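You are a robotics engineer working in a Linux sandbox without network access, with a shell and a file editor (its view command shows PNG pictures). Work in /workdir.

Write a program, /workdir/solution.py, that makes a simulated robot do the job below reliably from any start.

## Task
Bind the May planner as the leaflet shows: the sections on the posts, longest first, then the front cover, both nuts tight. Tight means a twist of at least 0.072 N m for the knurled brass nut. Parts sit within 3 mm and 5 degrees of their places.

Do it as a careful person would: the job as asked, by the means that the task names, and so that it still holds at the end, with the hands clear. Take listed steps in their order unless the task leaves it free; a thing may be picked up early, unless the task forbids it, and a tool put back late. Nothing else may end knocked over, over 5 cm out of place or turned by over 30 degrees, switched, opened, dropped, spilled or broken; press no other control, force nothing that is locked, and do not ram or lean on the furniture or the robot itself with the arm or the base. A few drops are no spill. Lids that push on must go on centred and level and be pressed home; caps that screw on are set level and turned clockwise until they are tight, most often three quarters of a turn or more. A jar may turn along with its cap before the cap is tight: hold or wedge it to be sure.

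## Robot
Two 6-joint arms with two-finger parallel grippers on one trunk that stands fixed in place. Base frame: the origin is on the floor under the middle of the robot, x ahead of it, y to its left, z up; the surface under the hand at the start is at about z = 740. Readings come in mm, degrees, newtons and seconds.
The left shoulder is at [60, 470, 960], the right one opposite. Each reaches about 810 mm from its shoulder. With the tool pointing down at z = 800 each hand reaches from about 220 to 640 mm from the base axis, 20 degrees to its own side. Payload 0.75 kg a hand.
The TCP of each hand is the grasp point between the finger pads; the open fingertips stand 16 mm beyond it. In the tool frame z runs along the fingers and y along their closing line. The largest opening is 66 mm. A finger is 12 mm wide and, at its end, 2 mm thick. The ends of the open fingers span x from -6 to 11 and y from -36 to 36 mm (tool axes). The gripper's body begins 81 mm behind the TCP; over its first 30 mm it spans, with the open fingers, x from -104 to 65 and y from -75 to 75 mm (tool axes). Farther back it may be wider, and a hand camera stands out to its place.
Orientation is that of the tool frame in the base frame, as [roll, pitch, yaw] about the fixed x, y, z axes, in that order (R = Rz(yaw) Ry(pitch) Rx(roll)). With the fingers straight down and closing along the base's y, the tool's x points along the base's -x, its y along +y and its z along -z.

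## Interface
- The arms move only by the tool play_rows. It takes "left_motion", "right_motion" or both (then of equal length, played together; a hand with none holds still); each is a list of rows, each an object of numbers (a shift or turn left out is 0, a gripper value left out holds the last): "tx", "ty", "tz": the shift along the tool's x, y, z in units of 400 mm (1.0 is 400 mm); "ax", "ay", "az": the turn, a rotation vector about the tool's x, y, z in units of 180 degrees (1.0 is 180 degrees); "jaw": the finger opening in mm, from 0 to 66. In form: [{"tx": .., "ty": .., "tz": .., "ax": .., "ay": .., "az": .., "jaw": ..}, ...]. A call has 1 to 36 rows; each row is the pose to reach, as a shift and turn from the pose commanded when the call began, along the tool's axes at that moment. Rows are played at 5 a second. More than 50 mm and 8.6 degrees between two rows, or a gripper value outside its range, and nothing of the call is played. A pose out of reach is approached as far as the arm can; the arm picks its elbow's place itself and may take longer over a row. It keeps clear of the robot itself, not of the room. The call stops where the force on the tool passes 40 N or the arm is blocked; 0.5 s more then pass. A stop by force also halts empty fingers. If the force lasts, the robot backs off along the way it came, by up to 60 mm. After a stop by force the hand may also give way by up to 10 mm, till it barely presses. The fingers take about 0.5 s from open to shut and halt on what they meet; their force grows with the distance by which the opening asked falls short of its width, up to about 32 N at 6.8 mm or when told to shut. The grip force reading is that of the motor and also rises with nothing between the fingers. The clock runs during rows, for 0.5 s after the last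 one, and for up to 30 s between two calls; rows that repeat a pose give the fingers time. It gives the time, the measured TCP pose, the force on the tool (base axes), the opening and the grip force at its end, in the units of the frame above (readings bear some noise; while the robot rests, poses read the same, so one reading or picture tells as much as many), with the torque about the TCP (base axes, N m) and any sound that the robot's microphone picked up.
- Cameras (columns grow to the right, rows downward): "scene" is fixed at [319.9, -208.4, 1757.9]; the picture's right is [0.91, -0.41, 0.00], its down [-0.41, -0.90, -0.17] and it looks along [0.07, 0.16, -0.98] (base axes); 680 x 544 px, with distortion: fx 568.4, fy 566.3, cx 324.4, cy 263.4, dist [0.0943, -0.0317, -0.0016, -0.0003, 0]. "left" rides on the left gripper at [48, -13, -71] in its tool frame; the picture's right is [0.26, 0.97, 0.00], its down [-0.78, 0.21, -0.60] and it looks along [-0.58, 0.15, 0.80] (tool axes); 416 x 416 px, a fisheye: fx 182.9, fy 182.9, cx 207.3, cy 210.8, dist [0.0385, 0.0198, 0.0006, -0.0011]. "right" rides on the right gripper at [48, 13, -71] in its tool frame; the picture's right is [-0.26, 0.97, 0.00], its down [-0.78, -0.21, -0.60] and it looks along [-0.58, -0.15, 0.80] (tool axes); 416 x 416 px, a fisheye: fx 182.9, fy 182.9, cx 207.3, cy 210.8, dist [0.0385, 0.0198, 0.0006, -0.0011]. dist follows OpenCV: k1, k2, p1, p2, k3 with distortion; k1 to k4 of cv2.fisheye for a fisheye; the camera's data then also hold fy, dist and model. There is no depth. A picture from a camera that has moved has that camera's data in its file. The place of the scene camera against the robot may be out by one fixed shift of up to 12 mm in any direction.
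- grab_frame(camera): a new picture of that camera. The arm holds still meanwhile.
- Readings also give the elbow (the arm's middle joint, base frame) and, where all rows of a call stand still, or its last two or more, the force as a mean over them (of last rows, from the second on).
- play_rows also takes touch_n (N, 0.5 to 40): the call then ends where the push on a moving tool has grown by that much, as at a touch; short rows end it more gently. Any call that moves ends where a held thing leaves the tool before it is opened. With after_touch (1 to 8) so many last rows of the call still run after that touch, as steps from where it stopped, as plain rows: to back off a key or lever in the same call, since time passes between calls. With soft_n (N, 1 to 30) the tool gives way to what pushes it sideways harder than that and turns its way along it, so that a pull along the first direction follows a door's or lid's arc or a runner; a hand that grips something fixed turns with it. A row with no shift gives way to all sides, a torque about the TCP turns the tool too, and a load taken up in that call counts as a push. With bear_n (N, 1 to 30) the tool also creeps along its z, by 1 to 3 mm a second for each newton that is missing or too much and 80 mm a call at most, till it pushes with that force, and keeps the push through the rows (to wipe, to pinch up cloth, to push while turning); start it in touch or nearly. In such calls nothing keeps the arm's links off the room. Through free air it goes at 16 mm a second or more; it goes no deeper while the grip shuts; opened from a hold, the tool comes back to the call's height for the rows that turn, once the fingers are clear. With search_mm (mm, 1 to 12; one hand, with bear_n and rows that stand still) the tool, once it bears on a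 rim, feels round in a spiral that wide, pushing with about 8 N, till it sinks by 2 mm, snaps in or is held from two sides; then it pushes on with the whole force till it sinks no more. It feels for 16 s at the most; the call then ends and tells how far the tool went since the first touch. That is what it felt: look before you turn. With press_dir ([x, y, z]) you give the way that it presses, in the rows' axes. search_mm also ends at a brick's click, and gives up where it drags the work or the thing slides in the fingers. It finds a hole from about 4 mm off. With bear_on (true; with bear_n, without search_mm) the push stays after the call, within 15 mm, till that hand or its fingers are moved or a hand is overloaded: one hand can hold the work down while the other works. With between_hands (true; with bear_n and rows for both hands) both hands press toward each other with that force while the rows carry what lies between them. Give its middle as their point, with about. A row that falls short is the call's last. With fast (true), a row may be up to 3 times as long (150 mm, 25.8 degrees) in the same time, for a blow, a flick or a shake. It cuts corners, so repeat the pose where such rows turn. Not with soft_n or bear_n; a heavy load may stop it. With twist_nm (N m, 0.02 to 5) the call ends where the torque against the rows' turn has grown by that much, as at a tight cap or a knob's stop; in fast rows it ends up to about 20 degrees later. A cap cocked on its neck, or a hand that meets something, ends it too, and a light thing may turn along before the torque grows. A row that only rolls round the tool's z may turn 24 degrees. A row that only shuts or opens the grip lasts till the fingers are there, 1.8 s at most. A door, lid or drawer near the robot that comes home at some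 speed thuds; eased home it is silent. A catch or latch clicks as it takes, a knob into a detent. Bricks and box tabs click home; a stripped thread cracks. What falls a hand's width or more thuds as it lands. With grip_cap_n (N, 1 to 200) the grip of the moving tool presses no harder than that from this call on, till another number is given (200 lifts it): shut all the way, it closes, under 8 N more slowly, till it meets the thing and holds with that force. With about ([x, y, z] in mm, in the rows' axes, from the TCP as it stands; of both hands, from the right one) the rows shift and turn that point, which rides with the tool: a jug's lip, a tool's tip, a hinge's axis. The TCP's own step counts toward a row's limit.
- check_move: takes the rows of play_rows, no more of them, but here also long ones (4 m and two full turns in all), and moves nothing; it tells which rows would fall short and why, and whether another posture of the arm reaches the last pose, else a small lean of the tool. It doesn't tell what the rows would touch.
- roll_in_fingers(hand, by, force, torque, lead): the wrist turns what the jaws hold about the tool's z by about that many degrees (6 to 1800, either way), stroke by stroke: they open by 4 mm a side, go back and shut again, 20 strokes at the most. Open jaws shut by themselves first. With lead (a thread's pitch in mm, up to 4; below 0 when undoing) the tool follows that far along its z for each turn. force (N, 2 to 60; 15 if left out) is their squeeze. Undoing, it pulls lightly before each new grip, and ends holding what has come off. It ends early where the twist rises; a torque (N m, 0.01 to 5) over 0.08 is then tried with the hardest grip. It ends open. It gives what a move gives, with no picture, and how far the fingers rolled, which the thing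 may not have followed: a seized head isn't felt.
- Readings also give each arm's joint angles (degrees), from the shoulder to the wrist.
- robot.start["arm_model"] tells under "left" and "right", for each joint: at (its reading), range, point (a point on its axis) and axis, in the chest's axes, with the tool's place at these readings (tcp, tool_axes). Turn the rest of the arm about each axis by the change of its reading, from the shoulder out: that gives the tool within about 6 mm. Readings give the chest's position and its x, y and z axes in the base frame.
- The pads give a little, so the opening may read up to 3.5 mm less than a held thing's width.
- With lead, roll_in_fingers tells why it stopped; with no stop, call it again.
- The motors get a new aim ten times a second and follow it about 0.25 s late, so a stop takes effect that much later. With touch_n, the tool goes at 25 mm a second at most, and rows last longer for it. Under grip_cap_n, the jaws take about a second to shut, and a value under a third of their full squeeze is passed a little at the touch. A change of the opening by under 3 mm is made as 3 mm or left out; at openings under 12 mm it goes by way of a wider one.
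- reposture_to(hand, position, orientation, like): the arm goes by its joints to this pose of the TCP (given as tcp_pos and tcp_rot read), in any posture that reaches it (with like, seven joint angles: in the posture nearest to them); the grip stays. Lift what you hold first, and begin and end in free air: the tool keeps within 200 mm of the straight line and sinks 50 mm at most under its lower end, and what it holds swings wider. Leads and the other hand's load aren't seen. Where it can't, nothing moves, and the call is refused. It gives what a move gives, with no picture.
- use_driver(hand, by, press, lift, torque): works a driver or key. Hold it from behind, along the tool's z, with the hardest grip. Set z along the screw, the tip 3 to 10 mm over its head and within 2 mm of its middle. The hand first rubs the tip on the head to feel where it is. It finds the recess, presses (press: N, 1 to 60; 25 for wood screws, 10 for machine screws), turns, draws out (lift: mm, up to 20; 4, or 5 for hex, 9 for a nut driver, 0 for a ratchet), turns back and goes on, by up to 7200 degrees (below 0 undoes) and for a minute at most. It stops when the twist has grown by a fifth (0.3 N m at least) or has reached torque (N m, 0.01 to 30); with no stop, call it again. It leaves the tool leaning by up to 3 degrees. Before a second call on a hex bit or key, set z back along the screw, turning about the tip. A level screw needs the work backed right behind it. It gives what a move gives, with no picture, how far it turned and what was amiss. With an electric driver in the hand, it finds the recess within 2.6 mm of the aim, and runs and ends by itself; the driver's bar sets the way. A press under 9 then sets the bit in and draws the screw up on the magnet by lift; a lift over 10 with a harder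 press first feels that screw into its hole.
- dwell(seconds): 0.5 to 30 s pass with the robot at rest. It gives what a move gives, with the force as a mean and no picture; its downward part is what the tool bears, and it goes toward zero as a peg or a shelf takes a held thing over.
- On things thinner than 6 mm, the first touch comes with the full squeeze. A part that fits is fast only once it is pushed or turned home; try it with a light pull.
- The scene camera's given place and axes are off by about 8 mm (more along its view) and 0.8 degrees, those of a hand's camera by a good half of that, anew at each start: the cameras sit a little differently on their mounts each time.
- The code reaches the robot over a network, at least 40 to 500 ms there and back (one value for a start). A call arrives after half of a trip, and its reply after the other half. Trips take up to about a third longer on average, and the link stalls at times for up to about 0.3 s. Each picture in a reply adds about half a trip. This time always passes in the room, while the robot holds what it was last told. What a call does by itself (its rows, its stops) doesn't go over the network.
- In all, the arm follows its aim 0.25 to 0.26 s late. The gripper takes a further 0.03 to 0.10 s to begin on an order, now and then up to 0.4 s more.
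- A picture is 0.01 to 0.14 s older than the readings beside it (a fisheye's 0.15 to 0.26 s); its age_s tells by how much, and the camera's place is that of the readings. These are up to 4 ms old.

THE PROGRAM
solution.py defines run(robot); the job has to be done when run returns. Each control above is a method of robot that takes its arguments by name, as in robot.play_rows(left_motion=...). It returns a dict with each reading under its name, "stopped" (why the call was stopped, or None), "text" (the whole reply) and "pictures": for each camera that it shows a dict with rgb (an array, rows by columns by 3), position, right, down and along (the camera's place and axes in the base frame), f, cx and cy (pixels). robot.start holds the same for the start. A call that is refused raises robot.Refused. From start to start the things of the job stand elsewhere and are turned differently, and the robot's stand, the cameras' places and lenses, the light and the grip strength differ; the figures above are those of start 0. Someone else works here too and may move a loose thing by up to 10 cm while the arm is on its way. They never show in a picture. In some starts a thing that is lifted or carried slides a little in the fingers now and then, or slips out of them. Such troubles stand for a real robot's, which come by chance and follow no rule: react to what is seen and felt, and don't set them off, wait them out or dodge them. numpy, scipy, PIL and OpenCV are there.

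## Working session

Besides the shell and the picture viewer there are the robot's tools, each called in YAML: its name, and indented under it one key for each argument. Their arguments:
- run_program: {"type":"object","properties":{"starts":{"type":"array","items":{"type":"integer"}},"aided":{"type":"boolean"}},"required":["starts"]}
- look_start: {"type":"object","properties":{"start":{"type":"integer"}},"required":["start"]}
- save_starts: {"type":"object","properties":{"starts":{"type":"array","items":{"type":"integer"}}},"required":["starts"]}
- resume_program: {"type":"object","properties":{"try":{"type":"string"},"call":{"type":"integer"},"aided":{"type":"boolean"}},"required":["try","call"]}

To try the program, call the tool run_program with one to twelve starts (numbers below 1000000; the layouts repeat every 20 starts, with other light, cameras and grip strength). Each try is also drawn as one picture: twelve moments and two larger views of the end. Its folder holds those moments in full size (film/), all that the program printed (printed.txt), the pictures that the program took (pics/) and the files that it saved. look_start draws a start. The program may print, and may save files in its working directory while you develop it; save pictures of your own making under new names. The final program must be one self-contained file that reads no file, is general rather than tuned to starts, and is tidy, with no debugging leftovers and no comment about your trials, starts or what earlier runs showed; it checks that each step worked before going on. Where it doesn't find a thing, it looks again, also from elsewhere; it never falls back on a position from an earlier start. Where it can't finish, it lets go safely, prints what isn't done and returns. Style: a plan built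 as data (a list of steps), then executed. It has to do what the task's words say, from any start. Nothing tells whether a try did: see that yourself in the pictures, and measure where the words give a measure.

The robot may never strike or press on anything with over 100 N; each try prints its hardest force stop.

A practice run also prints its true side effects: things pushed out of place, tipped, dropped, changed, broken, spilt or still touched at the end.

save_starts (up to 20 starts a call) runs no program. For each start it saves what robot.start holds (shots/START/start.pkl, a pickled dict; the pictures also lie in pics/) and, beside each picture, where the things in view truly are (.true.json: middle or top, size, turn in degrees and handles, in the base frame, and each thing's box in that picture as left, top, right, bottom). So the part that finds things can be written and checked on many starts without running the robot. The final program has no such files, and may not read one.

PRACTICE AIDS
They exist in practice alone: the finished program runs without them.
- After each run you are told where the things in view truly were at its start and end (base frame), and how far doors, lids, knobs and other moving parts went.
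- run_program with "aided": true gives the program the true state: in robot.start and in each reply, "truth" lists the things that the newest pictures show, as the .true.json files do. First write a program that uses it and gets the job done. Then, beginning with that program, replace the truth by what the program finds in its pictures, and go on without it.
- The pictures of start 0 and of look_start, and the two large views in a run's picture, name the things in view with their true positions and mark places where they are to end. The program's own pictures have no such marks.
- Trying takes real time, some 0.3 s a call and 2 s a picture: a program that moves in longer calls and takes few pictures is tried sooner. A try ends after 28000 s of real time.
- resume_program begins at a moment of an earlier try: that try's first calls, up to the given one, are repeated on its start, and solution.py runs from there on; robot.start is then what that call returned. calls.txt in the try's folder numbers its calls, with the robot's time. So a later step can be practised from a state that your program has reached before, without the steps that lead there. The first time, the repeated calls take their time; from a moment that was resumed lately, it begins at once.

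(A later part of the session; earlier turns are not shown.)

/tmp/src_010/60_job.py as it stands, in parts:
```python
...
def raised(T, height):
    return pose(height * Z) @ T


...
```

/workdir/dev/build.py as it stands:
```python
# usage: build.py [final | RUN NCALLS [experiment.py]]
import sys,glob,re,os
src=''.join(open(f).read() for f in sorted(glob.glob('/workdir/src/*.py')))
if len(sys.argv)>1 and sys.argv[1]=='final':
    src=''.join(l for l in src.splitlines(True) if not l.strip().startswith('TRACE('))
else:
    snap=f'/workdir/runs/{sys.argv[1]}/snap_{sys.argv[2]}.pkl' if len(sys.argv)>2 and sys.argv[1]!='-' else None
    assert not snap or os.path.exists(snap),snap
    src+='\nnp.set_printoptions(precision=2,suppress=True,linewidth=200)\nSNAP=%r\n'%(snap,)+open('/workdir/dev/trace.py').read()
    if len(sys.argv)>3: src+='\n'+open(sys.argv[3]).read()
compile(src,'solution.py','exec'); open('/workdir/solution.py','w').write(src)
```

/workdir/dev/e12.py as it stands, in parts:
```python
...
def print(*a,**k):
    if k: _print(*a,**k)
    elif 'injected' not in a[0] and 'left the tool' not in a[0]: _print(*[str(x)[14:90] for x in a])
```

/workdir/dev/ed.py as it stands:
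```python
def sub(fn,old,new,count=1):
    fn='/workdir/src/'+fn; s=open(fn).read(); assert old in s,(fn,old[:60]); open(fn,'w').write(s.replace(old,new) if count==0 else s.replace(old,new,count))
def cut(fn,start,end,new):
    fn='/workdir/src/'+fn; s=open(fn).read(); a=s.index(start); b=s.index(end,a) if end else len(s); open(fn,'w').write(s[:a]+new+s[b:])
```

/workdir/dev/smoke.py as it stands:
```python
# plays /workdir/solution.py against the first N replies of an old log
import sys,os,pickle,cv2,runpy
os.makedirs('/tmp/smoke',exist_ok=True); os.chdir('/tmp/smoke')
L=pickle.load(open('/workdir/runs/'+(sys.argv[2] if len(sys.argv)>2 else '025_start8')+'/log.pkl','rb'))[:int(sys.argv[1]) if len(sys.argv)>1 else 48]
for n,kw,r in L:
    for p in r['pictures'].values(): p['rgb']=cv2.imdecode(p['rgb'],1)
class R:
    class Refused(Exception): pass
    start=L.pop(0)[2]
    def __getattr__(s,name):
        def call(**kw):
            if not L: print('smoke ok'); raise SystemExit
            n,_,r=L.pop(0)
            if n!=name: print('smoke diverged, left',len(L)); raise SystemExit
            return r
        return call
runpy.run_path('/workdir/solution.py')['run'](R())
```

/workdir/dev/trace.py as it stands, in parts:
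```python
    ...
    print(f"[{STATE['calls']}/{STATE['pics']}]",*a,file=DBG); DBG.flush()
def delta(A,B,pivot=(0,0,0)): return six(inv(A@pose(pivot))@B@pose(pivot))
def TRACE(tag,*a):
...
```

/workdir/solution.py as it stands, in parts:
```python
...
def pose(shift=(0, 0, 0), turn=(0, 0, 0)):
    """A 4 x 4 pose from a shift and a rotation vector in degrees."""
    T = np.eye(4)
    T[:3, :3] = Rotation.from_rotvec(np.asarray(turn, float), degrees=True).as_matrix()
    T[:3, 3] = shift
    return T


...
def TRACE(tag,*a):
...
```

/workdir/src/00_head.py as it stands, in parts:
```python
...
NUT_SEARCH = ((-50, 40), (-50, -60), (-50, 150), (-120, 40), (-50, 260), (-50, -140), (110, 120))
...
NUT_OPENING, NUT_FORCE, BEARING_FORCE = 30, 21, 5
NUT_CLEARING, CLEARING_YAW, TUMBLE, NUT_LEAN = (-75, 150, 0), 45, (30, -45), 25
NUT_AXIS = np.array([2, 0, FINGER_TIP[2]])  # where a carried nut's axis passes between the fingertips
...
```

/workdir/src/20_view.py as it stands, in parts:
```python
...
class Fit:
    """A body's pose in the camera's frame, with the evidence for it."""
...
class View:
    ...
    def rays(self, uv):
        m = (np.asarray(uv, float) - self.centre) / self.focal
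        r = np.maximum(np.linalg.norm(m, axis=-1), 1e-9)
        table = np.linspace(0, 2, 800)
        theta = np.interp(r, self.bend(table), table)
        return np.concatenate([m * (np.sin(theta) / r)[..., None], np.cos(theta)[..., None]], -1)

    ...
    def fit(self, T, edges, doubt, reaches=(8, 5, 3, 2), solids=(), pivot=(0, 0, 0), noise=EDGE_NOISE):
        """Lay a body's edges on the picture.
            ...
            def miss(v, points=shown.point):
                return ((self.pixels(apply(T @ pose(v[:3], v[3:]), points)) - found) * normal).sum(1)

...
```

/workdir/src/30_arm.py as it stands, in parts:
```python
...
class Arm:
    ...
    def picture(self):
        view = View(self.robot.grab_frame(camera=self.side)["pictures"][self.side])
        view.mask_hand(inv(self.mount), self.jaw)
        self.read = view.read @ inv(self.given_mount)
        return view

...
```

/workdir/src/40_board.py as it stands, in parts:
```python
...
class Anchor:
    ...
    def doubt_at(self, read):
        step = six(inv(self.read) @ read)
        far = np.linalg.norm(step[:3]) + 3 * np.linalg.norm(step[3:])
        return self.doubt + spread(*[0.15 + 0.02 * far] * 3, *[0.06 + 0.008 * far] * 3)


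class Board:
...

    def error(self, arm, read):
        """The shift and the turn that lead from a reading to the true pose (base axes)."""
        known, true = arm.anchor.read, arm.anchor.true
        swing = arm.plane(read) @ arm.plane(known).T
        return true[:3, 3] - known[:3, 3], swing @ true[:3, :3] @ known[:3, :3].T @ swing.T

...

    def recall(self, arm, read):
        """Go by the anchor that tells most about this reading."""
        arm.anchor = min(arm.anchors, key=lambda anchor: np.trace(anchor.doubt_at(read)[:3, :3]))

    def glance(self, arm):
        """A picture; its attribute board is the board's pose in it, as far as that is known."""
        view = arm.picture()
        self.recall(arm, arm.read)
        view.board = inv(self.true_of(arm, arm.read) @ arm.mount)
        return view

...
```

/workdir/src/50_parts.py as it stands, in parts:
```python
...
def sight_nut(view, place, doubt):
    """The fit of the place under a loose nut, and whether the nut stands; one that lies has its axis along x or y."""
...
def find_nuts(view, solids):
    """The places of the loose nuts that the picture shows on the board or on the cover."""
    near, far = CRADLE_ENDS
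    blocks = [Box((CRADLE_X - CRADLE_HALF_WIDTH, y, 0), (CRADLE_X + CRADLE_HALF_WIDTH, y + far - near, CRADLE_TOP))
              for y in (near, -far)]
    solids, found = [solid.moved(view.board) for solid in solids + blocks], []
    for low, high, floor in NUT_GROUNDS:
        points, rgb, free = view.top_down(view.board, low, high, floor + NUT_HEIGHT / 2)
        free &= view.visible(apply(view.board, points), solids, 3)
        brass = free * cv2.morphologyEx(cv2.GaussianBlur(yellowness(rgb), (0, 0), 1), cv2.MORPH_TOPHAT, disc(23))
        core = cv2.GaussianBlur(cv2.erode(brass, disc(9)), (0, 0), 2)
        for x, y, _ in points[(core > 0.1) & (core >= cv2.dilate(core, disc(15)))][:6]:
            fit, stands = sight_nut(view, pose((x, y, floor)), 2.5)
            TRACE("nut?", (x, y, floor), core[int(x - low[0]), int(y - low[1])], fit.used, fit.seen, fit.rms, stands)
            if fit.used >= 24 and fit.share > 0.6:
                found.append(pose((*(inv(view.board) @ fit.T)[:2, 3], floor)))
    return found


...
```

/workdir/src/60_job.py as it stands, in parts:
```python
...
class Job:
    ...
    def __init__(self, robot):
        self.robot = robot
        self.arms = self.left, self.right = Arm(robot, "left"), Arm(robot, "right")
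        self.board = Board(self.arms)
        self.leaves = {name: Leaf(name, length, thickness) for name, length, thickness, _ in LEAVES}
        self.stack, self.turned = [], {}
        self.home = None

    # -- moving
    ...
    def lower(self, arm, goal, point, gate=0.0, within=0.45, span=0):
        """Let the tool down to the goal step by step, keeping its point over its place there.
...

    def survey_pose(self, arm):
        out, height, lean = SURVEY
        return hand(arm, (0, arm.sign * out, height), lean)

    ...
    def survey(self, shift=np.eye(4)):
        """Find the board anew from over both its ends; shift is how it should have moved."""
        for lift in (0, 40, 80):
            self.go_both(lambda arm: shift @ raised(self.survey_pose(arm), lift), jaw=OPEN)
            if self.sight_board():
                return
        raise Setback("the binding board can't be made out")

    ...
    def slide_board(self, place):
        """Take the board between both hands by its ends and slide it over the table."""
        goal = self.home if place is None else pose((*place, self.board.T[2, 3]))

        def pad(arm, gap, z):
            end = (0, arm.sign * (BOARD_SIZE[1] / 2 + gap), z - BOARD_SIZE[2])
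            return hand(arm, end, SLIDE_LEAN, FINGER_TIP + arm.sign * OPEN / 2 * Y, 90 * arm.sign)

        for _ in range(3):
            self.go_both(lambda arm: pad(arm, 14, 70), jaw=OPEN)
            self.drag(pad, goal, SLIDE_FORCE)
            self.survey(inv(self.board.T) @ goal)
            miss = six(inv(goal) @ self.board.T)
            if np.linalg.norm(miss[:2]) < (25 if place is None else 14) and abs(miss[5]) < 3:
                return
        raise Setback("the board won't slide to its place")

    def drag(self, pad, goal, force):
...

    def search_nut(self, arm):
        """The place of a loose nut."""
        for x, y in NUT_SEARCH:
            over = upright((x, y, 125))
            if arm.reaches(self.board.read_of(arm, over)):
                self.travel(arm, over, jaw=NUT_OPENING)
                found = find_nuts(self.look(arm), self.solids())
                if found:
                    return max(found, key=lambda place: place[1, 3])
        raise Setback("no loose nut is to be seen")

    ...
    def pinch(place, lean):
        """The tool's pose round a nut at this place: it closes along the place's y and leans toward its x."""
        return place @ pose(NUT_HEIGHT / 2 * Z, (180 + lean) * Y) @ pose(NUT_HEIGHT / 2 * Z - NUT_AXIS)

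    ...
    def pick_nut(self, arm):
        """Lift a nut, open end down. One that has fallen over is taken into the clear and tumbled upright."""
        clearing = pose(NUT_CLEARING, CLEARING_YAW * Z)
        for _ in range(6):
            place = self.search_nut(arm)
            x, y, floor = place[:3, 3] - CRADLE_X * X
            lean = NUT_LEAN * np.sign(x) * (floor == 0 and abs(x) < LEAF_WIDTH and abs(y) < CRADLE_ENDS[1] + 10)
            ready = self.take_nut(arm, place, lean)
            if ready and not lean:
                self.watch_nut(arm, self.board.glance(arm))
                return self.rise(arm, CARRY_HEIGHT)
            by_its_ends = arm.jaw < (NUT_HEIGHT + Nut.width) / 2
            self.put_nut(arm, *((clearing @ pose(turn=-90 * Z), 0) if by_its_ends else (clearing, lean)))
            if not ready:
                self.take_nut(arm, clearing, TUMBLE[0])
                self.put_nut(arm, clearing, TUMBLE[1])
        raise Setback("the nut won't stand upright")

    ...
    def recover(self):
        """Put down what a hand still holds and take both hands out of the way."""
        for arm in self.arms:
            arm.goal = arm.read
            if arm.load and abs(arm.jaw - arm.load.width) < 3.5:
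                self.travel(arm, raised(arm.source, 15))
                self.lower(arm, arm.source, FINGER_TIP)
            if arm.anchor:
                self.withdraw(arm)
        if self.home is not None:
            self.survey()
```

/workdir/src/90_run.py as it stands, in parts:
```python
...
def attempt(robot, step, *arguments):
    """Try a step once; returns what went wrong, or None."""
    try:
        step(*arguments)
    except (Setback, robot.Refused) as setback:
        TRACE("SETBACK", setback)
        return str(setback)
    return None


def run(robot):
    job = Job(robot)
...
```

View /workdir/runs/030_start0/film.png

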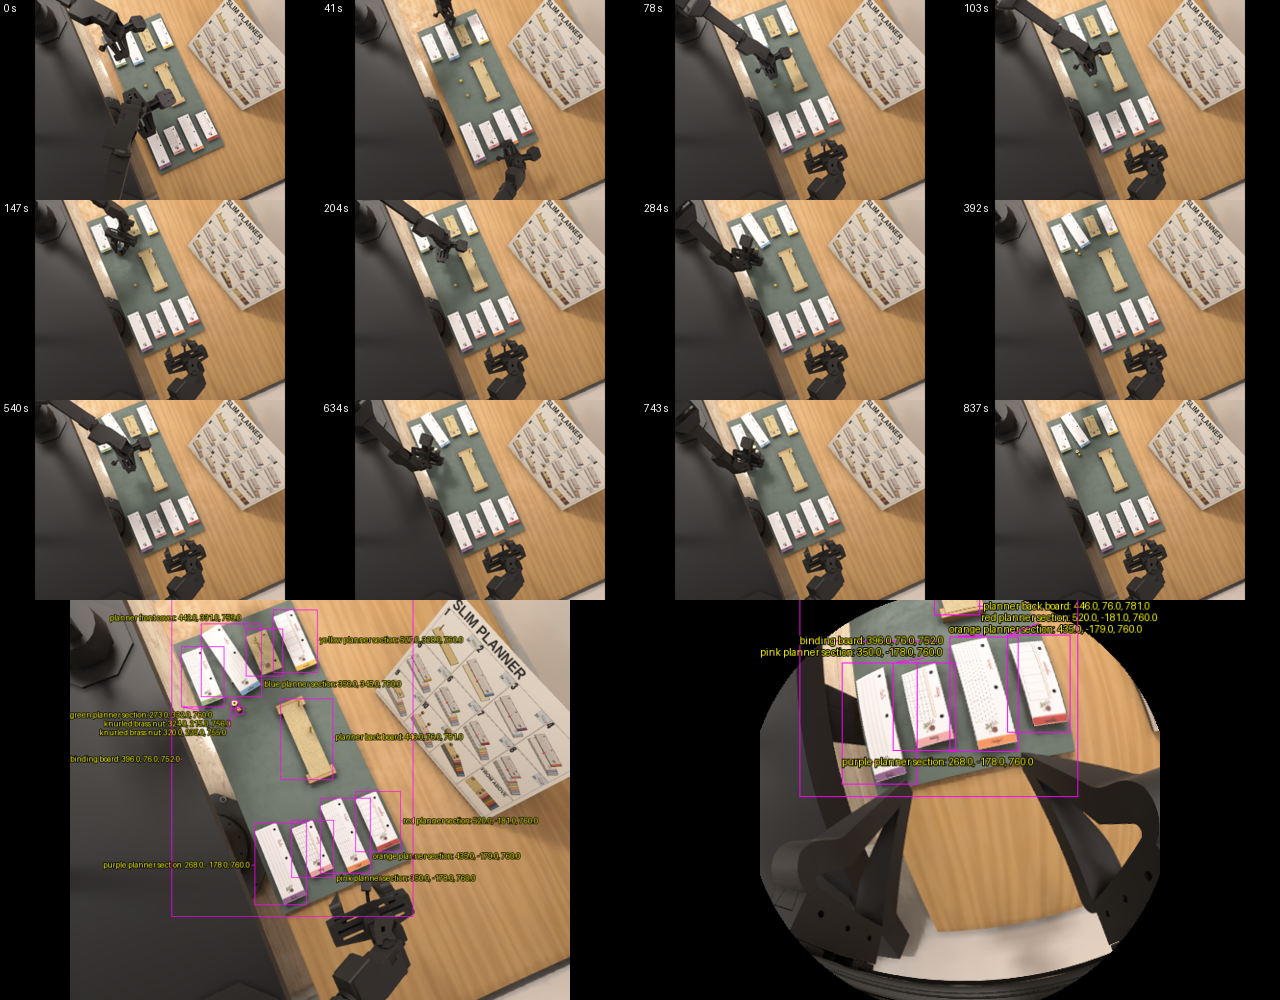

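```bash
cd /workdir && cat src/10_geom.py src/20_view.py
```

```text
# ---------------------------------------------------------------- geometry

X, Y, Z = np.eye(3)


def unit(v):
    return v / np.maximum(np.linalg.norm(v, axis=-1, keepdims=True), 1e-12)


def pose(shift=(0, 0, 0), turn=(0, 0, 0)):
    """A 4 x 4 pose from a shift and a rotation vector in degrees."""
    T = np.eye(4)
    T[:3, :3] = Rotation.from_rotvec(np.asarray(turn, float), degrees=True).as_matrix()
    T[:3, 3] = shift
    return T


def frame(origin, x, y, z):
    """The pose nearest to the given origin and axes."""
    u, _, vt = np.linalg.svd(np.column_stack([x, y, z]))
    T = pose(origin)
    T[:3, :3] = u @ vt
    return T


def inv(T):
    I = np.eye(4)
    I[:3, :3] = T[:3, :3].T
    I[:3, 3] = -T[:3, :3].T @ T[:3, 3]
    return I


def apply(T, points):
    return np.asarray(points, float) @ T[:3, :3].T + T[:3, 3]


def raised(T, height):
    return pose(height * Z) @ T


def turn_of(T):
    return Rotation.from_matrix(T[:3, :3]).as_rotvec(degrees=True)


def six(T):
    """Shift and rotation vector of a pose as one vector."""
    return np.r_[T[:3, 3], turn_of(T)]


def between(A, B, share):
    T = A @ pose(turn=share * turn_of(inv(A) @ B))
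    T[:3, 3] = A[:3, 3] + share * (B[:3, 3] - A[:3, 3])
    return T


def heading(T):
    return np.degrees(np.arctan2(T[1, 0] - T[0, 1], T[0, 0] + T[1, 1]))


def tilt(T):
    return np.degrees(np.arccos(np.clip(abs(T[2, 2]), 0, 1)))


def wrap(angle, period=360.0):
    return (angle + period / 2) % period - period / 2


def spread(*sigmas):
    """A covariance from standard deviations."""
    return np.diag(np.square(np.array(sigmas, float)))


def lattice(*spans):
    """All shifts on a grid; each span is (half width, step) along one axis."""
    return np.stack(np.meshgrid(*[np.arange(-half, half + 0.01, step) for half, step in spans]), -1).reshape(-1, 3)


# ---------------------------------------------------------------- pictures

def greenness(rgb):
    return (rgb[..., 1] - rgb[..., 0]) / (rgb[..., 1] + rgb[..., 0] + 10)


def yellowness(rgb):
    return (rgb[..., 0] + rgb[..., 1] - 2 * rgb[..., 2]) / (rgb.sum(-1) + 30)


def hue(rgb):
    red, green, blue = rgb
    return np.degrees(np.arctan2(np.sqrt(3) * (green - blue), 2 * red - green - blue))


def disc(size):
    return cv2.getStructuringElement(cv2.MORPH_ELLIPSE, (size, size))


class Edges:
    """Sample points on a body's outline.

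    Each has its place, the way along the edge, the way toward the brighter side and the
    height of the wall that drops from it (0 where only the outline can be seen). The channel
    tells what brighter means: lighter, whiter, or more like wood or brass, which shadows don't mimic.
    """

    def __init__(self, point=(), along=(), bright=(), wall=(), channel="light"):
        self.point, self.along, self.bright = (np.reshape(a, (-1, 3)) for a in (point, along, bright))
        self.wall, self.channel = np.asarray(wall, float), channel

    @staticmethod
    def line(a, b, bright, wall=0.0, step=3.0):
        a, b = np.asarray(a, float), np.asarray(b, float)
        n = max(2, int(np.linalg.norm(b - a) / step))
        point = a + ((np.arange(n) + 0.5) / n)[:, None] * (b - a)
        return Edges(point, np.tile(unit(b - a), (n, 1)), np.tile(bright, (n, 1)), np.full(n, wall))

    @staticmethod
    def rectangle(x0, x1, y0, y1, z=0.0, wall=0.0, step=3.0, sign=1):
        m = 1.5
        return (Edges.line((x0, y0 + m, z), (x0, y1 - m, z), sign * X, wall, step)
                + Edges.line((x1, y0 + m, z), (x1, y1 - m, z), -sign * X, wall, step)
                + Edges.line((x0 + m, y0, z), (x1 - m, y0, z), sign * Y, wall, step)
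                + Edges.line((x0 + m, y1, z), (x1 - m, y1, z), -sign * Y, wall, step))

    @staticmethod
    def circle(centre, radius, sign, wall=0.0, count=12):
        angle = (np.arange(count) + 0.5) * 2 * np.pi / count
        out = np.column_stack([np.cos(angle), np.sin(angle), 0 * angle])
        return Edges(centre + radius * out, np.cross(Z, out), -sign * out, np.full(count, wall))

    def __add__(self, other):
        return Edges(*(np.concatenate([getattr(self, k), getattr(other, k)])
                       for k in ("point", "along", "bright", "wall")), self.channel)

    def __getitem__(self, pick):
        return Edges(self.point[pick], self.along[pick], self.bright[pick], self.wall[pick], self.channel)

    def __len__(self):
        return len(self.wall)

    def moved(self, T):
        R = T[:3, :3].T
        return Edges(apply(T, self.point), self.along @ R, self.bright @ R, self.wall, self.channel)


class Box:
    """A solid that hides what lies behind it."""

    def __init__(self, low, high, T=None):
        self.low, self.high = np.asarray(low, float), np.asarray(high, float)
        self.T = np.eye(4) if T is None else T

    def moved(self, T):
        return Box(self.low, self.high, T @ self.T)

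    def hides(self, eye, points, margin):
        I = inv(self.T)
        eye = apply(I, eye)
        ray = apply(I, points) - eye
        ray[abs(ray) < 1e-9] = 1e-9
        grow = np.array([margin, margin, 0])
        a, b = (self.low - grow - eye) / ray, (self.high + grow - eye) / ray
        enter, leave = np.minimum(a, b).max(-1), np.maximum(a, b).min(-1)
        return (enter < leave) & (leave > 0) & ((1 - enter) * np.linalg.norm(ray, axis=-1) > 0.5)


class Fit:
    """A body's pose in the camera's frame, with the evidence for it."""

    def __init__(self, T, cov, used, seen, rms):
        self.T, self.cov, self.used, self.seen, self.rms = T, cov, used, seen, rms
        self.share = used / max(seen, 1)
        self.sigma = np.sqrt(np.diag(cov))


class View:
    """One picture of a hand's fisheye camera."""

    def __init__(self, picture):
        self.rgb = np.asarray(picture["rgb"], np.float32)
        self.focal = np.array([picture["f"], picture["fy"]], float)
        self.centre = np.array([picture["cx"], picture["cy"]], float)
        self.dist = np.asarray(picture["dist"], float)
        self.read = frame(picture["position"], picture["right"], picture["down"], picture["along"])
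        smooth = cv2.GaussianBlur(self.rgb, (0, 0), 0.6)
        self.channels = {"light": smooth.max(2), "grey": smooth.mean(2), "white": smooth.min(2),
                         "brass": smooth @ np.float32((1, 1, -2)) + 20, "wood": smooth @ np.float32((1, 0, -0.9)) + 40}
        height, width = self.rgb.shape[:2]
        v, u = np.mgrid[:height, :width]
        self.lens = ((np.hypot(u - self.centre[0], v - self.centre[1]) < LENS_CIRCLE * width)
                     & (np.minimum(u, width - 1 - u) > 2) & (np.minimum(v, height - 1 - v) > 2))
        self.free = self.lens.copy()

    def bend(self, theta):
        k, t2 = self.dist, theta * theta
        return theta * (1 + t2 * (k[0] + t2 * (k[1] + t2 * (k[2] + t2 * k[3]))))

    def pixels(self, points):
        r = np.hypot(points[..., 0], points[..., 1])
        scale = self.bend(np.minimum(np.arctan2(r, points[..., 2]), 2.0)) / np.maximum(r, 1e-9)
        return self.centre + self.focal * points[..., :2] * scale[..., None]

    def rays(self, uv):
        m = (np.asarray(uv, float) - self.centre) / self.focal
        r = np.maximum(np.linalg.norm(m, axis=-1), 1e-9)
        table = np.linspace(0, 2, 800)
        theta = np.interp(r, self.bend(table), table)
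        return np.concatenate([m * (np.sin(theta) / r)[..., None], np.cos(theta)[..., None]], -1)

    @staticmethod
    def sample(image, uv):
        grid = np.asarray(uv, np.float32).reshape(-1, 2)
        count = len(grid)
        grid = np.concatenate([grid, np.zeros((256 - count % 256, 2), np.float32)]).reshape(-1, 256, 2)
        if image.dtype == bool:
            out = cv2.remap(image.astype(np.uint8), grid, None, cv2.INTER_NEAREST) > 0
        else:
            out = cv2.remap(image, grid, None, cv2.INTER_CUBIC)
        return out.reshape((-1,) + image.shape[2:])[:count].reshape(np.shape(uv)[:-1] + image.shape[2:])

    def visible(self, points, solids=(), margin=1.5):
        """Which points (camera frame) are in the picture and hidden by no finger or solid."""
        seen = self.sample(self.free, self.pixels(points))
        for solid in solids:
            seen &= ~solid.hides(np.zeros(3), points, margin)
        return seen

    def top_down(self, T, low, high, z, step=1.0):
        """The picture laid on the plane z of a body; rows run along its x, columns along its y."""
        x, y = np.meshgrid(np.arange(low[0], high[0], step), np.arange(low[1], high[1], step), indexing="ij")
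        points = np.stack([x, y, np.full_like(x, z)], -1)
        uv = self.pixels(apply(T, points))
        return points, np.maximum(self.sample(self.rgb, uv), 0), self.sample(self.free, uv)

    def across(self, edges):
        """The samples' pixels and the direction from there to the brighter side."""
        uv = self.pixels(edges.point)
        normal = unit(self.pixels(edges.point + 0.1 * edges.along) - uv)[:, ::-1] * [-1, 1]
        return uv, normal * np.sign(((self.pixels(edges.point + 0.1 * edges.bright) - uv) * normal).sum(1))[:, None]

    def find_edges(self, edges, reach):
        """For each sample (camera frame), the nearest strong edge across it in the picture."""
        uv, normal = self.across(edges)
        tangent = normal[:, ::-1] * [-1, 1]
        offset = np.arange(-reach - 1.5, reach + 1.6, 0.25)
        grid = uv[:, None] + offset[None, :, None] * normal[:, None]
        image = self.channels[edges.channel]
        profile = sum(self.sample(image, grid + s * tangent[:, None]) for s in (-1, 0, 1)) / 3
        rise = profile[:, 8:] - profile[:, :-8]
        level = (profile[:, 8:] + profile[:, :-8]) / 2
        offset = offset[4:-4]
        peak = (rise[:, 1:-1] >= rise[:, :-2]) & (rise[:, 1:-1] > rise[:, 2:])
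        peak &= rise[:, 1:-1] > 9 + 0.07 * level[:, 1:-1]
        if reach > 4:
            peak &= self.sample(self.free, grid[:, 5:-5])
        score = peak * np.sqrt(abs(rise[:, 1:-1])) * np.exp(-0.5 * (offset[1:-1] / reach) ** 2)
        k, i = np.arange(len(uv)), score.argmax(1) + 1
        before, top, after = rise[k, i - 1], rise[k, i], rise[k, i + 1]
        shift = offset[i] + 0.125 * (before - after) / np.minimum(before - 2 * top + after, -1e-6)
        return uv + np.clip(shift, -reach, reach)[:, None] * normal, normal, score.max(1) > 0

    def fit(self, T, edges, doubt, reaches=(8, 5, 3, 2), solids=(), pivot=(0, 0, 0), noise=EDGE_NOISE):
        """Lay a body's edges on the picture.

        T is the guess of its pose in the camera's frame and doubt the covariance of that guess
        (mm, degrees; along the body's axes, about the pivot).
        """
        T = T @ pose(pivot)
        edges = edges.moved(pose(-np.asarray(pivot, float)))
        prior = np.linalg.inv(doubt)
        x, cov, used, seen, rms = np.zeros(6), doubt, 0, 0, np.inf
        for reach in reaches:
            now = T @ pose(x[:3], x[3:])
            shown = edges[self.visible(apply(now, edges.point), solids)]
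            if len(shown) < 6:
                used = 0
                break
            eye = inv(now)[:3, 3]
            wall = shown.wall * (((eye - shown.point) * shown.bright).sum(1) < 0)
            shown.point = shown.point - 0.5 * wall[:, None] * Z
            found, normal, hit = self.find_edges(shown.moved(now), reach)

            def miss(v, points=shown.point):
                return ((self.pixels(apply(T @ pose(v[:3], v[3:]), points)) - found) * normal).sum(1)

            blur = np.hypot(noise, 1.5 * (miss(x, shown.point + 0.5 * wall[:, None] * Z) - miss(x)))
            for _ in range(4):
                r = miss(x)
                J = np.column_stack([(miss(x + 0.01 * e) - r) / 0.01 for e in np.eye(6)])
                width = np.hypot(blur, 0.12 * reach if reach > 2 else 0)
                w = hit / width ** 2 / (1 + (r / (1.5 * width)) ** 2) ** (1 if reach > 3 else 2)
                H = J.T @ (J * w[:, None]) + prior
                x = x - np.linalg.solve(H, J.T @ (w * r) + prior @ x)
            r, sharp = miss(x), blur < 1.0
            good = hit & sharp & (abs(r) < 2.5 * blur)
            cov, used, seen = np.linalg.inv(H), int(good.sum()), int(sharp.sum())
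            rms = float(np.sqrt(np.mean(r[good] ** 2))) if used else np.inf
        return Fit(T @ pose(x[:3], x[3:]) @ pose(-np.asarray(pivot, float)), cov, used, seen, rms)

    def fit_wide(self, T, edges, doubt, solids=(), pivot=(0, 0, 0), tries=60):
        """Like fit, for a rough guess: first the best of many poses around it is picked."""
        random = np.random.default_rng(0)
        pivot = np.asarray(pivot, float)
        thin = edges[::max(1, len(edges) // 250)]
        ranked = []
        for v in np.vstack([np.zeros(6), 0.8 * random.multivariate_normal(np.zeros(6), doubt, tries)]):
            guess = T @ pose(pivot) @ pose(v[:3], v[3:]) @ pose(-pivot)
            shown = thin.moved(guess)
            shown = shown[self.visible(shown.point, solids)]
            if len(shown) > 6:
                ranked.append((self.find_edges(shown, 5)[2].sum() - 0.3 * len(shown), guess))
        ranked.sort(key=lambda entry: -entry[0])
        fits = [self.fit(guess, edges, doubt, (14, 9, 6, 4, 3, 2, 2), solids, pivot)
                for guess in [T] + [guess for _, guess in ranked[:4]]]
        return max(fits, key=lambda f: f.used * f.share)

    def best_shift(self, T, edges, shifts):
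        """T, moved by that one of the shifts (body axes) at which the edges show most contrast."""
        uv = self.pixels(apply(T, edges.point + shifts[:, None]))
        across = 2 * self.across(edges.moved(T))[1]
        image = self.channels[edges.channel]
        bright, dark = self.sample(image, uv + across), self.sample(image, uv - across)
        contrast = np.clip((bright - dark) / (bright + dark + 20), -0.2, 0.4)
        return T @ pose(shifts[(contrast * self.sample(self.free, uv)).sum(1).argmax()])

    def mask_hand(self, tool, jaw):
        """Mark what the fingers and the gripper's body hide; tool is its pose in the camera's frame."""
        hidden = np.zeros(self.lens.shape, np.uint8)
        solids = [np.array(part) * (1, side, 1) + (0, side * jaw / 2, 0)
                  for side in (-1, 1) for part in FINGER_SOLIDS] + [np.array(PALM_SOLID)]
        share = np.linspace(0, 1, 12)[:, None]
        for corners in solids:
            for face in ConvexHull(corners).simplices:
                a, b, c = corners[face]
                rim = np.vstack([a + share * (b - a), b + share * (c - b), c + share * (a - c)])
                cv2.fillPoly(hidden, [np.round(self.pixels(apply(tool, rim))).astype(np.int32)], 1)
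        self.free = self.lens & (cv2.dilate(hidden, np.ones((3, 3)), iterations=3) == 0)
```

```bash
cd /workdir && for s in 2 37 8; do echo == $s; grep -E "DROP|SETBACK| set |short|put|bore" runs/030_start$s/dbg.txt | sed -E 's/([0-9]\.[0-9]{2})[0-9]+/\1/g; s/ +/ /g; s/ 0\. 0\. 0\. / /; s/^\[[0-9]+\/([0-9]+)\]/\1/' | cut -c1-70 | paste -sd'|' | fold -w 220; done
```

```text
== 2
16 short 7.95 True [-60.73 39.85 0. ]|16 bore 0.01|17 DROP picked upright 0|17 put 15.27 15.4|20 short 10.66 True [-66.06 145.66 45. ]|20 bore 0.03|20 put 20.64 15.4|20 DROP laid 0 [-65. 80. 66.]|24 short 8.12 False [-66
.98 75.84 -23.46]|24 bore 0.14|24 put 15.81 11.6|27 short 10.21 False [-71.41 147.99 45.95]|27 bore 0.11|27 put 20.29 14.5|31 short 7.52 True [-62.31 -40.15 0. ]|31 bore 0.01|32 DROP picked upright 1|32 put 26.43 15.4|35
 short 11.82 False [-66.8 155.88 59.89]|35 bore 0.20|35 put 19.43 14.5|35 DROP laid 1 [-23. 84. -2.]|39 short 8.61 True [-20.93 86.82 0. ]|39 bore 0.20|39 put 28.32 14.5|42 short 11.28 False [-71.86 153.24 84.38]|42 bore
 0.09|42 put 31.86 14.5|47 short 10.27 True [-84.08 152.62 0. ]|47 bore 0.01|50 set 0.67 0|50 DROP on post 0|55 short 8.57 True [-65.49 141.89 0. ]|55 bore 0.21|55 put 16.48 14.5|58 short 10.76 True [-70.73 144.69 45. ]|
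58 bore 0.13|58 put 20.47 14.5|62 short 8.46 False [-74.64 143.68 39.78]|62 bore 0.09|62 put 16.47 14.2|65 short 10.60 False [-71.23 143.19 48.07]|65 bore 0.12|65 put 20.12 14.5|70 short 8.68 True [-72.7 142.63 0. ]|70 b
ore 0.01|71 DROP picked upright 2|71 put 16.79 14.5|74 short 10.68 True [-76.4 143.91 45. ]|74 bore 0.02|74 put 20.29 14.5|77 short 11.40 False [-75.16 142.64 44.04]|77 bore 0.13|77 put 20.80 14.5|77 DROP laid 2 [-40. 49
. 45.]|81 short 8.76 True [-42.15 42.23 0. ]|81 bore 0.19|81 put 16.09 14.5|84 short 11.52 True [-72.49 146.39 45. ]|84 bore 0.14|84 put 20.87 14.5|88 short 8.68 False [-75.07 144.69 38.28]|88 bore 0.09|88 put 16.69 14.5
|91 short 11.52 False [-72.69 142.72 44.21]|91 bore 0.12|91 put 21.00 14.5|96 short 8.78 True [-72.34 142.9 0. ]|96 bore 0.01|99 set 1.61 0|99 DROP on post 1
== 37
16 short 8.55 True [-61.23 40.27 0. ]|16 bore 0.01|17 DROP picked upright 0|17 put 17.17 15.4|20 short 10.34 True [-70.12 145.6 45. ]|20 bore 0.01|20 put 23.58 15.4|20 DROP laid 0 [-67. 54. 9.]|24 short 8.72 False [-65.0
1 61.55 4.9 ]|24 bore 0.13|24 put 16.94 14.5|27 short 10.81 False [-73.27 142.66 45.94]|27 bore 0.04|27 put 23.82 14.5|32 short 8.08 True [-80.14 151.66 0. ]|32 bore 0.20|32 put 16.01 14.2|35 short 10.73 True [-66.7 140.
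92 45. ]|35 bore 0.12|35 put 24.48 14.5|39 short 8.16 False [-79.17 150.95 -44.31]|39 bore 0.07|39 put 16.15 11.9|42 short 10.56 False [-69.54 145.26 44.99]|42 bore 0.05|42 put 23.95 14.5|46 short 8.77 True [-60.88 -39.9
9 0. ]|46 bore 0.01|47 DROP picked upright 1|47 put 29.37 15.4|50 short 19.10 True [-77.4 148.68 45. ]|50 SETBACK the fingers didn't get down beside the nut|56 short 8.47 False [-65.85 145.72 -35.27]|56 bore 0.11|56 put 
28.37 14.5|59 short 20.92 True [-78.67 150.57 45. ]|59 SETBACK the fingers didn't get down beside the nut|65 short 8.62 False [-37.89 133.52 -4.74]|65 bore 0.10|65 put 28.91 11.9|68 short 10.88 False [-72.71 147.49 46.68
]|68 bore 0.05|68 put 26.21 14.5|72 short 8.52 False [-79.41 153.52 -43.63]|72 bore 0.10|72 put 16.12 11.9|75 short 10.97 False [-70.53 146.07 44.56]|75 bore 0.03|75 put 24.35 14.5|80 short 8.40 True [-81.32 153.31 0. ]|
80 bore 0.20|80 put 16.23 14.2|83 short 10.89 True [-69.78 144. 45. ]|83 bore 0.11|83 put 24.52 14.5|87 short 8.24 False [-78.49 151.4 41.37]|87 bore 0.10|87 put 16.22 14.5|90 short 10.77 False [-69.53 144.67 47.55]|90 b
ore 0.05|90 put 24.57 14.5|95 short 8.42 True [-79.99 154.58 0. ]|95 bore 0.01|96 DROP picked upright 1|96 put 16.23 14.5|99 short 11.30 True [-70.88 149.14 45. ]|99 bore 0.00|99 put 13.90 14.5|99 DROP laid 1 [-34. 75. 8
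2.]|103 short 9.11 False [-24.11 67.22 -7.4 ]|103 bore 0.09|103 put 16.90 11.9|106 short 11.15 False [-71.96 147.68 44.82]|106 bore 0.05|106 put 24.38 14.5|111 short 8.22 True [-80.33 154.61 0. ]|111 bore 0.01|114 set 1.
56 0|114 DROP on post 0|120 short 8.27 True [-120.85 120.76 0. ]|120 bore 0.18|120 put 16.35 15.4|123 short 10.88 True [-73.33 146.75 45. ]|123 bore 0.12|123 put 24.29 15.1|127 short 8.33 False [-79.36 155.16 44.82]|127 
bore 0.08|127 put 16.31 14.5|130 short 10.90 False [-74.36 146.02 45.74]|130 bore 0.04|130 put 24.40 14.5|135 short 8.62 True [-78.28 151.5 0. ]|135 bore 0.01|136 DROP picked upright 2|136 put 16.33 14.5|139 short 10.80 
True [-70.65 143.99 45. ]|139 bore 0.01|139 put 24.08 14.5|142 short 11.24 False [-77.65 150.54 45.99]|142 bore 0.04|142 put 24.97 14.5|142 DROP laid 2 [-55. 37. 45.]|146 short 8.64 True [-57.84 38.68 0. ]|146 bore 0.17|
146 put 17.05 14.5|149 short 11.06 True [-73.99 147.82 45. ]|149 bore 0.12|149 put 24.43 14.5|153 short 8.21 False [-81.4 155.68 44.88]|153 bore 0.07|153 put 16.12 14.5|156 short 11.11 False [-72.2 147.91 47.85]|156 bore
 0.04|156 put 24.56 14.5|161 short 8.45 True [-76.96 154.61 0. ]|161 bore 0.01|164 set 1.64 0|164 DROP on post 1
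== 8
14 short 8.00 True [-58.02 40.63 0. ]|14 bore 0.01|15 DROP picked upright 0|15 put 15.59 15.1|17 SETBACK the nut isn't where it was|23 short 7.92 True [-68.35 138.25 0. ]|23 bore 0.01|24 DROP picked upright 0|24 put 15.9
5 15.1|27 short 9.49 True [-71.1 147.17 45. ]|27 bore 0.02|27 put 19.64 15.3|27 DROP laid 0 [-28. 58. -3.]|31 short 8.14 False [-22.95 52.52 -3.73]|31 bore 0.14|31 put 16.25 14.3|34 short 9.75 False [-75.93 147.27 46.27]
|34 bore 0.15|34 put 19.51 14.3|39 short 8.05 True [-72.2 147.47 0. ]|39 bore 0.22|39 put 16.15 14.3|42 short 9.71 True [-77.21 146.45 45. ]|42 bore 0.18|42 put 19.63 14.3|46 short 9.14 False [-73.01 147.38 43.8 ]|46 bor
e 0.13|46 put 16.45 14.3|49 short 9.85 False [-73.3 147.18 45.51]|49 bore 0.12|49 put 19.55 14.4|54 short 7.79 True [-71.2 146.41 0. ]|54 bore 0.01|55 DROP picked upright 1|55 put 25.18 13.9|58 short 10.68 True [-78.46 1
45.21 45. ]|58 bore 0.00|58 SETBACK stopped in row 1 (left hand): the held thing left the tool;|65 short 7.89 True [-74.94 145.83 0. ]|65 bore 0.01|66 DROP picked upright 1|66 put 15.68 14.3|69 short 10.80 True [-68.98 1
42.28 45. ]|69 bore 0.00|69 put 16.79 14.3|69 DROP laid 1 [-65. 104. 99.]|73 short 8.03 False [-58.39 94.49 10.63]|73 bore 0.12|73 put 15.44 11.6|76 short 9.62 False [-70.82 148.6 45.87]|76 bore 0.15|76 put 19.78 14.3|81
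 short 7.87 True [-74.72 149.27 0. ]|81 bore 0.01|84 set 1.90 0|84 DROP on post 0|89 short 7.84 True [-57.8 -39.06 0. ]|89 bore 0.01|90 DROP picked upright 2|90 put 15.64 15.1|93 short 9.85 True [-74.75 144.72 45. ]|93 b
ore 0.02|93 put 19.57 15.3|96 short 9.82 False [-72.34 148.46 45.69]|96 bore 0.15|96 put 20.07 14.3|96 DROP laid 2 [-23. 112. 45.]|100 short 8.28 True [-21.26 111.03 0. ]|100 bore 0.22|100 put 16.29 14.3|103 short 9.84 T
rue [-74.34 150.31 45. ]|103 bore 0.16|103 put 20.14 14.3|107 short 7.75 False [-74.55 149.65 -44.22]|107 bore 0.15|107 put 15.76 11.6|110 short 9.76 False [-71.67 147.26 46.15]|110 bore 0.14|110 put 19.82 14.3|115 short
 8.33 True [-70.7 148.01 0. ]|115 bore 0.01|118 set 0.79 0|118 DROP on post 1
```

```bash
cd /workdir && python - <<'E'
import sys; sys.path.insert(0,'dev')
from ed import *
sub('20_view.py','(bright - dark) / (bright + dark + 20)','(bright - dark) / (np.maximum(bright + dark, 0) + 20)')
sub('60_job.py','''    def search_nut(self, arm):
        """The place of a loose nut."""
        for x, y in NUT_SEARCH:''','''    def search_nut(self, arm, spots):
        """The place of a loose nut, looked for from over these spots."""
        for x, y in spots:''')
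sub('60_job.py','''        clearing = pose(NUT_CLEARING, CLEARING_YAW * Z)
        for _ in range(6):
            place = self.search_nut(arm)
''','''        clearing, spots = pose((*NUT_CLEARING, 0), CLEARING_YAW * Z), NUT_SEARCH
        for _ in range(6):
            place, spots = self.search_nut(arm, spots), (NUT_CLEARING, *NUT_SEARCH)
''')
sub('00_head.py','NUT_LEAN = (-75, 150, 0), 45','NUT_LEAN = (-75, 150), 45')
sub('60_job.py','        self.home = None\n','        self.home = self.station = None\n')
sub('60_job.py','''slide it over the table."""
        goal = self.home if place is None else pose((*place, self.board.T[2, 3]))
''','''slide it over the table; None is its home."""
        goal, self.station = self.home if place is None else pose((*place, self.board.T[2, 3])), None
''')
sub('60_job.py','''and abs(miss[5]) < 3:
                return
''','''and abs(miss[5]) < 3:
                self.station = place
                return
''')
sub('60_job.py','''"""Put down what a hand still holds and take both hands out of the way."""''','''"""Put down what a hand still holds, take both hands out of the way and see where the board is."""''')
sub('60_job.py','''        if self.home is not None:
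            self.survey()
''','''        if self.home is not None:
            self.survey()
        if self.station and np.linalg.norm(self.board.T[:2, 3] - self.station) > 40:
            self.slide_board(self.station)
''')
sub('90_run.py','''        return str(setback)
''','''        return str(setback)
    except (ValueError, IndexError) as error:
        TRACE("SETBACK", traceback.format_exc())
        return f"a picture shows too little to go by ({error})"
''')
E
tail -c 200 src/60_job.py; python dev/build.py final && python - <<'E'
import re,collections,ast
s=open('/workdir/solution.py').read()
t=ast.parse(s)
code=re.sub(r'"""(.|\n)*?"""','',s); code=re.sub(r'#.*','',code)
c=collections.Counter(re.findall(r'[A-Za-z_]\w*',code))
names=set()
for n in ast.walk(t):
    if isinstance(n,(ast.FunctionDef,ast.ClassDef)): names.add(n.name)
    if isinstance(n,ast.Name) and isinstance(n.ctx,ast.Store): names.add(n.id)
    if isinstance(n,ast.Attribute) and isinstance(n.ctx,ast.Store): names.add(n.attr)
print('once',[n for n in names if c[n]==1])
for f in ast.walk(t):
    if isinstance(f,ast.FunctionDef):
        st={n.id for n in ast.walk(f) if isinstance(n,ast.Name) and isinstance(n.ctx,ast.Store)}|{a.arg for a in f.args.args}
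        ld={n.id for n in ast.walk(f) if isinstance(n,ast.Name) and isinstance(n.ctx,ast.Load)}
        u=st-ld-{'_'}
        if u: print(f.name,u)
attrs={n.attr for n in ast.walk(t) if isinstance(n,ast.Attribute) and isinstance(n.ctx,ast.Store)}
loads={n.attr for n in ast.walk(t) if isinstance(n,ast.Attribute) and isinstance(n.ctx,ast.Load)}
print('attrs',attrs-loads)
print([(i+1,len(l)) for i,l in enumerate(s.split('\n')) if len(l)>120], len(s.split('\n')))
E
grep -n "TRACE(" src/*.py | grep -E "self\.(lower|go|look)|arm\.(nudge|grip)"
```

```text
thdraw(arm)
        if self.home is not None:
            self.survey()
        if self.station and np.linalg.norm(self.board.T[:2, 3] - self.station) > 40:
            self.slide_board(self.station)
once ['rays', '__getitem__', '__add__', 'sigma', '__len__']
find_nuts {'stands'}
error {'self'}
recall {'self'}
survey_pose {'self'}
attrs {'sigma', 'seen'}
[] 1666
src/60_job.py:443:        TRACE("put", self.lower(arm, raised(self.pinch(place, lean), -15), NUT_AXIS), arm.jaw)
```

```bash
cd /workdir && python - <<'E'
import sys; sys.path.insert(0,'dev')
from ed import *
sub('60_job.py','''        TRACE("put", self.lower(arm, raised(self.pinch(place, lean), -15), NUT_AXIS), arm.jaw)
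''','''        self.lower(arm, raised(self.pinch(place, lean), -15), NUT_AXIS)
''')
cut('20_view.py','    def rays(self, uv):','    @staticmethod\n    def sample','')
sub('20_view.py','''        self.T, self.cov, self.used, self.seen, self.rms = T, cov, used, seen, rms
        self.share = used / max(seen, 1)
        self.sigma = np.sqrt(np.diag(cov))
''','''        self.T, self.cov, self.used, self.rms = T, cov, used, rms
        self.share = used / max(seen, 1)
''')
sub('50_parts.py','fit, stands = sight_nut(view, pose((x, y, floor)), 2.5)','fit, _ = sight_nut(view, pose((x, y, floor)), 2.5)')
sub('50_parts.py','''            TRACE("nut?", (x, y, floor), core[int(x - low[0]), int(y - low[1])], fit.used, fit.seen, fit.rms, stands)
''','''            TRACE("nut?", np.array([x, y, floor]), fit.used, fit.seen, _) if fit.share > 0.4 else None
''')
sub('40_board.py','''    def error(self, arm, read):''','''    @staticmethod
    def error(arm, read):''')
sub('40_board.py','''    def recall(self, arm, read):''','''    @staticmethod
    def recall(arm, read):''')
sub('60_job.py','''    def survey_pose(self, arm):''','''    @staticmethod
    def survey_pose(arm):''')
s=open('dev/trace.py').read()
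s=s.replace("def delta(A,B","Fit.sigma=property(lambda f:np.sqrt(np.diag(f.cov))); Fit.seen=property(lambda f:round(f.used/f.share) if f.share else 0)\ndef delta(A,B",1)
open('dev/trace.py','w').write(s)
E
grep -n "TRACE(" src/*.py | cut -c1-170; grep -n "recall(" src/*.py; grep -ln "rays" dev/*.py
```

```text
src/40_board.py:114:        TRACE("track", arm, view, fit, self.edges, hiding)
src/40_board.py:162:        TRACE("board", self.T)
src/50_parts.py:76:        TRACE("tab", white + TAB, hue(colour))
src/50_parts.py:116:        TRACE("head", fit, inv(view.board) @ fit.T, name)
src/50_parts.py:141:    TRACE("dots", depths)
src/50_parts.py:165:    TRACE("fallen", view, best, leaf, leaf_name(view, best.T))
src/50_parts.py:209:    TRACE("sight", view, standing + lying, best)
src/50_parts.py:220:    TRACE("bore", rough)
src/50_parts.py:237:            TRACE("nut?", np.array([x, y, floor]), fit.used, fit.seen, _) if fit.share > 0.4 else None
src/50_parts.py:253:    TRACE("bears", brass)
src/60_job.py:76:            TRACE("lower", arm, miss, yaw, arm.push, lag)
src/60_job.py:154:                TRACE("mount", arm, fit)
src/60_job.py:196:            TRACE("slide", self)
src/60_job.py:201:            TRACE("slide", self)
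src/60_job.py:211:            TRACE("slide", self, miss)
src/60_job.py:216:        TRACE("slide", self)
src/60_job.py:318:            TRACE("leaf", arm, view, fit, edges, (), view.board @ T)
src/60_job.py:324:        TRACE("short", short, six(T))
src/60_job.py:331:        TRACE("grip", arm, arm.held)
src/60_job.py:340:            TRACE("held", arm, view, fit, leaf.edges, (), guess)
src/60_job.py:369:            TRACE("holes", miss, arm.push)
src/60_job.py:396:        TRACE("seated", arm, view, fit, leaf.edges, (), view.board @ seat)
src/60_job.py:435:        TRACE("short", short, stands, six(place))
src/60_job.py:470:        TRACE("nutfit", arm, view, fit, Nut.outline(fit.T), (), inv(arm.mount) @ before)
src/60_job.py:473:        TRACE("in hand", arm.held[:3, 3])
src/60_job.py:491:            TRACE("set", sunk, 0)
src/60_job.py:505:            TRACE("  centre", miss.round(1), arm.force)
src/60_job.py:534:        TRACE("stroke", self.turned[number], arm.jaw, arm.twist, arm.force, place, np.degrees(self.where(arm)[:2, 2]))
src/60_job.py:564:                TRACE("tight", np.round(idle, 2), np.round(twists, 2), jaws, apply(self.where(arm), ROLL_AXIS), arm.force)
src/60_job.py:566:        TRACE("loose", np.round(idle, 2), np.round(twists, 2), jaws)
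src/90_run.py:20:        TRACE("SETBACK", setback)
src/90_run.py:23:        TRACE("SETBACK", traceback.format_exc())
src/90_run.py:31:        TRACE("step", title)
src/40_board.py:95:    def recall(arm, read):
src/40_board.py:102:        self.recall(arm, arm.read)
dev/vis0.py
```

```bash
cd /workdir && python - <<'E'
import sys; sys.path.insert(0,'dev')
from ed import *
cut('40_board.py','    @staticmethod\n    def recall','    def glance','')
sub('40_board.py','''        """A picture; its attribute board is the board's pose in it, as far as that is known."""
        view = arm.picture()
        self.recall(arm, arm.read)
''','''        """A picture; its attribute board is the board's pose in it, by the anchor that tells most about it."""
        view = arm.picture()
        arm.anchor = min(arm.anchors, key=lambda anchor: np.trace(anchor.doubt_at(arm.read)[:3, :3]))
''')
E
python dev/build.py && python dev/smoke.py 50 | tail -3; rm -rf /tmp/src_031; cp -r src /tmp/src_031; df -h /workdir | tail -1; du -sh runs
```

```text
smoke ok
/dev/vda        252G  7.4G   74G  10% /
4.3G	runs
```

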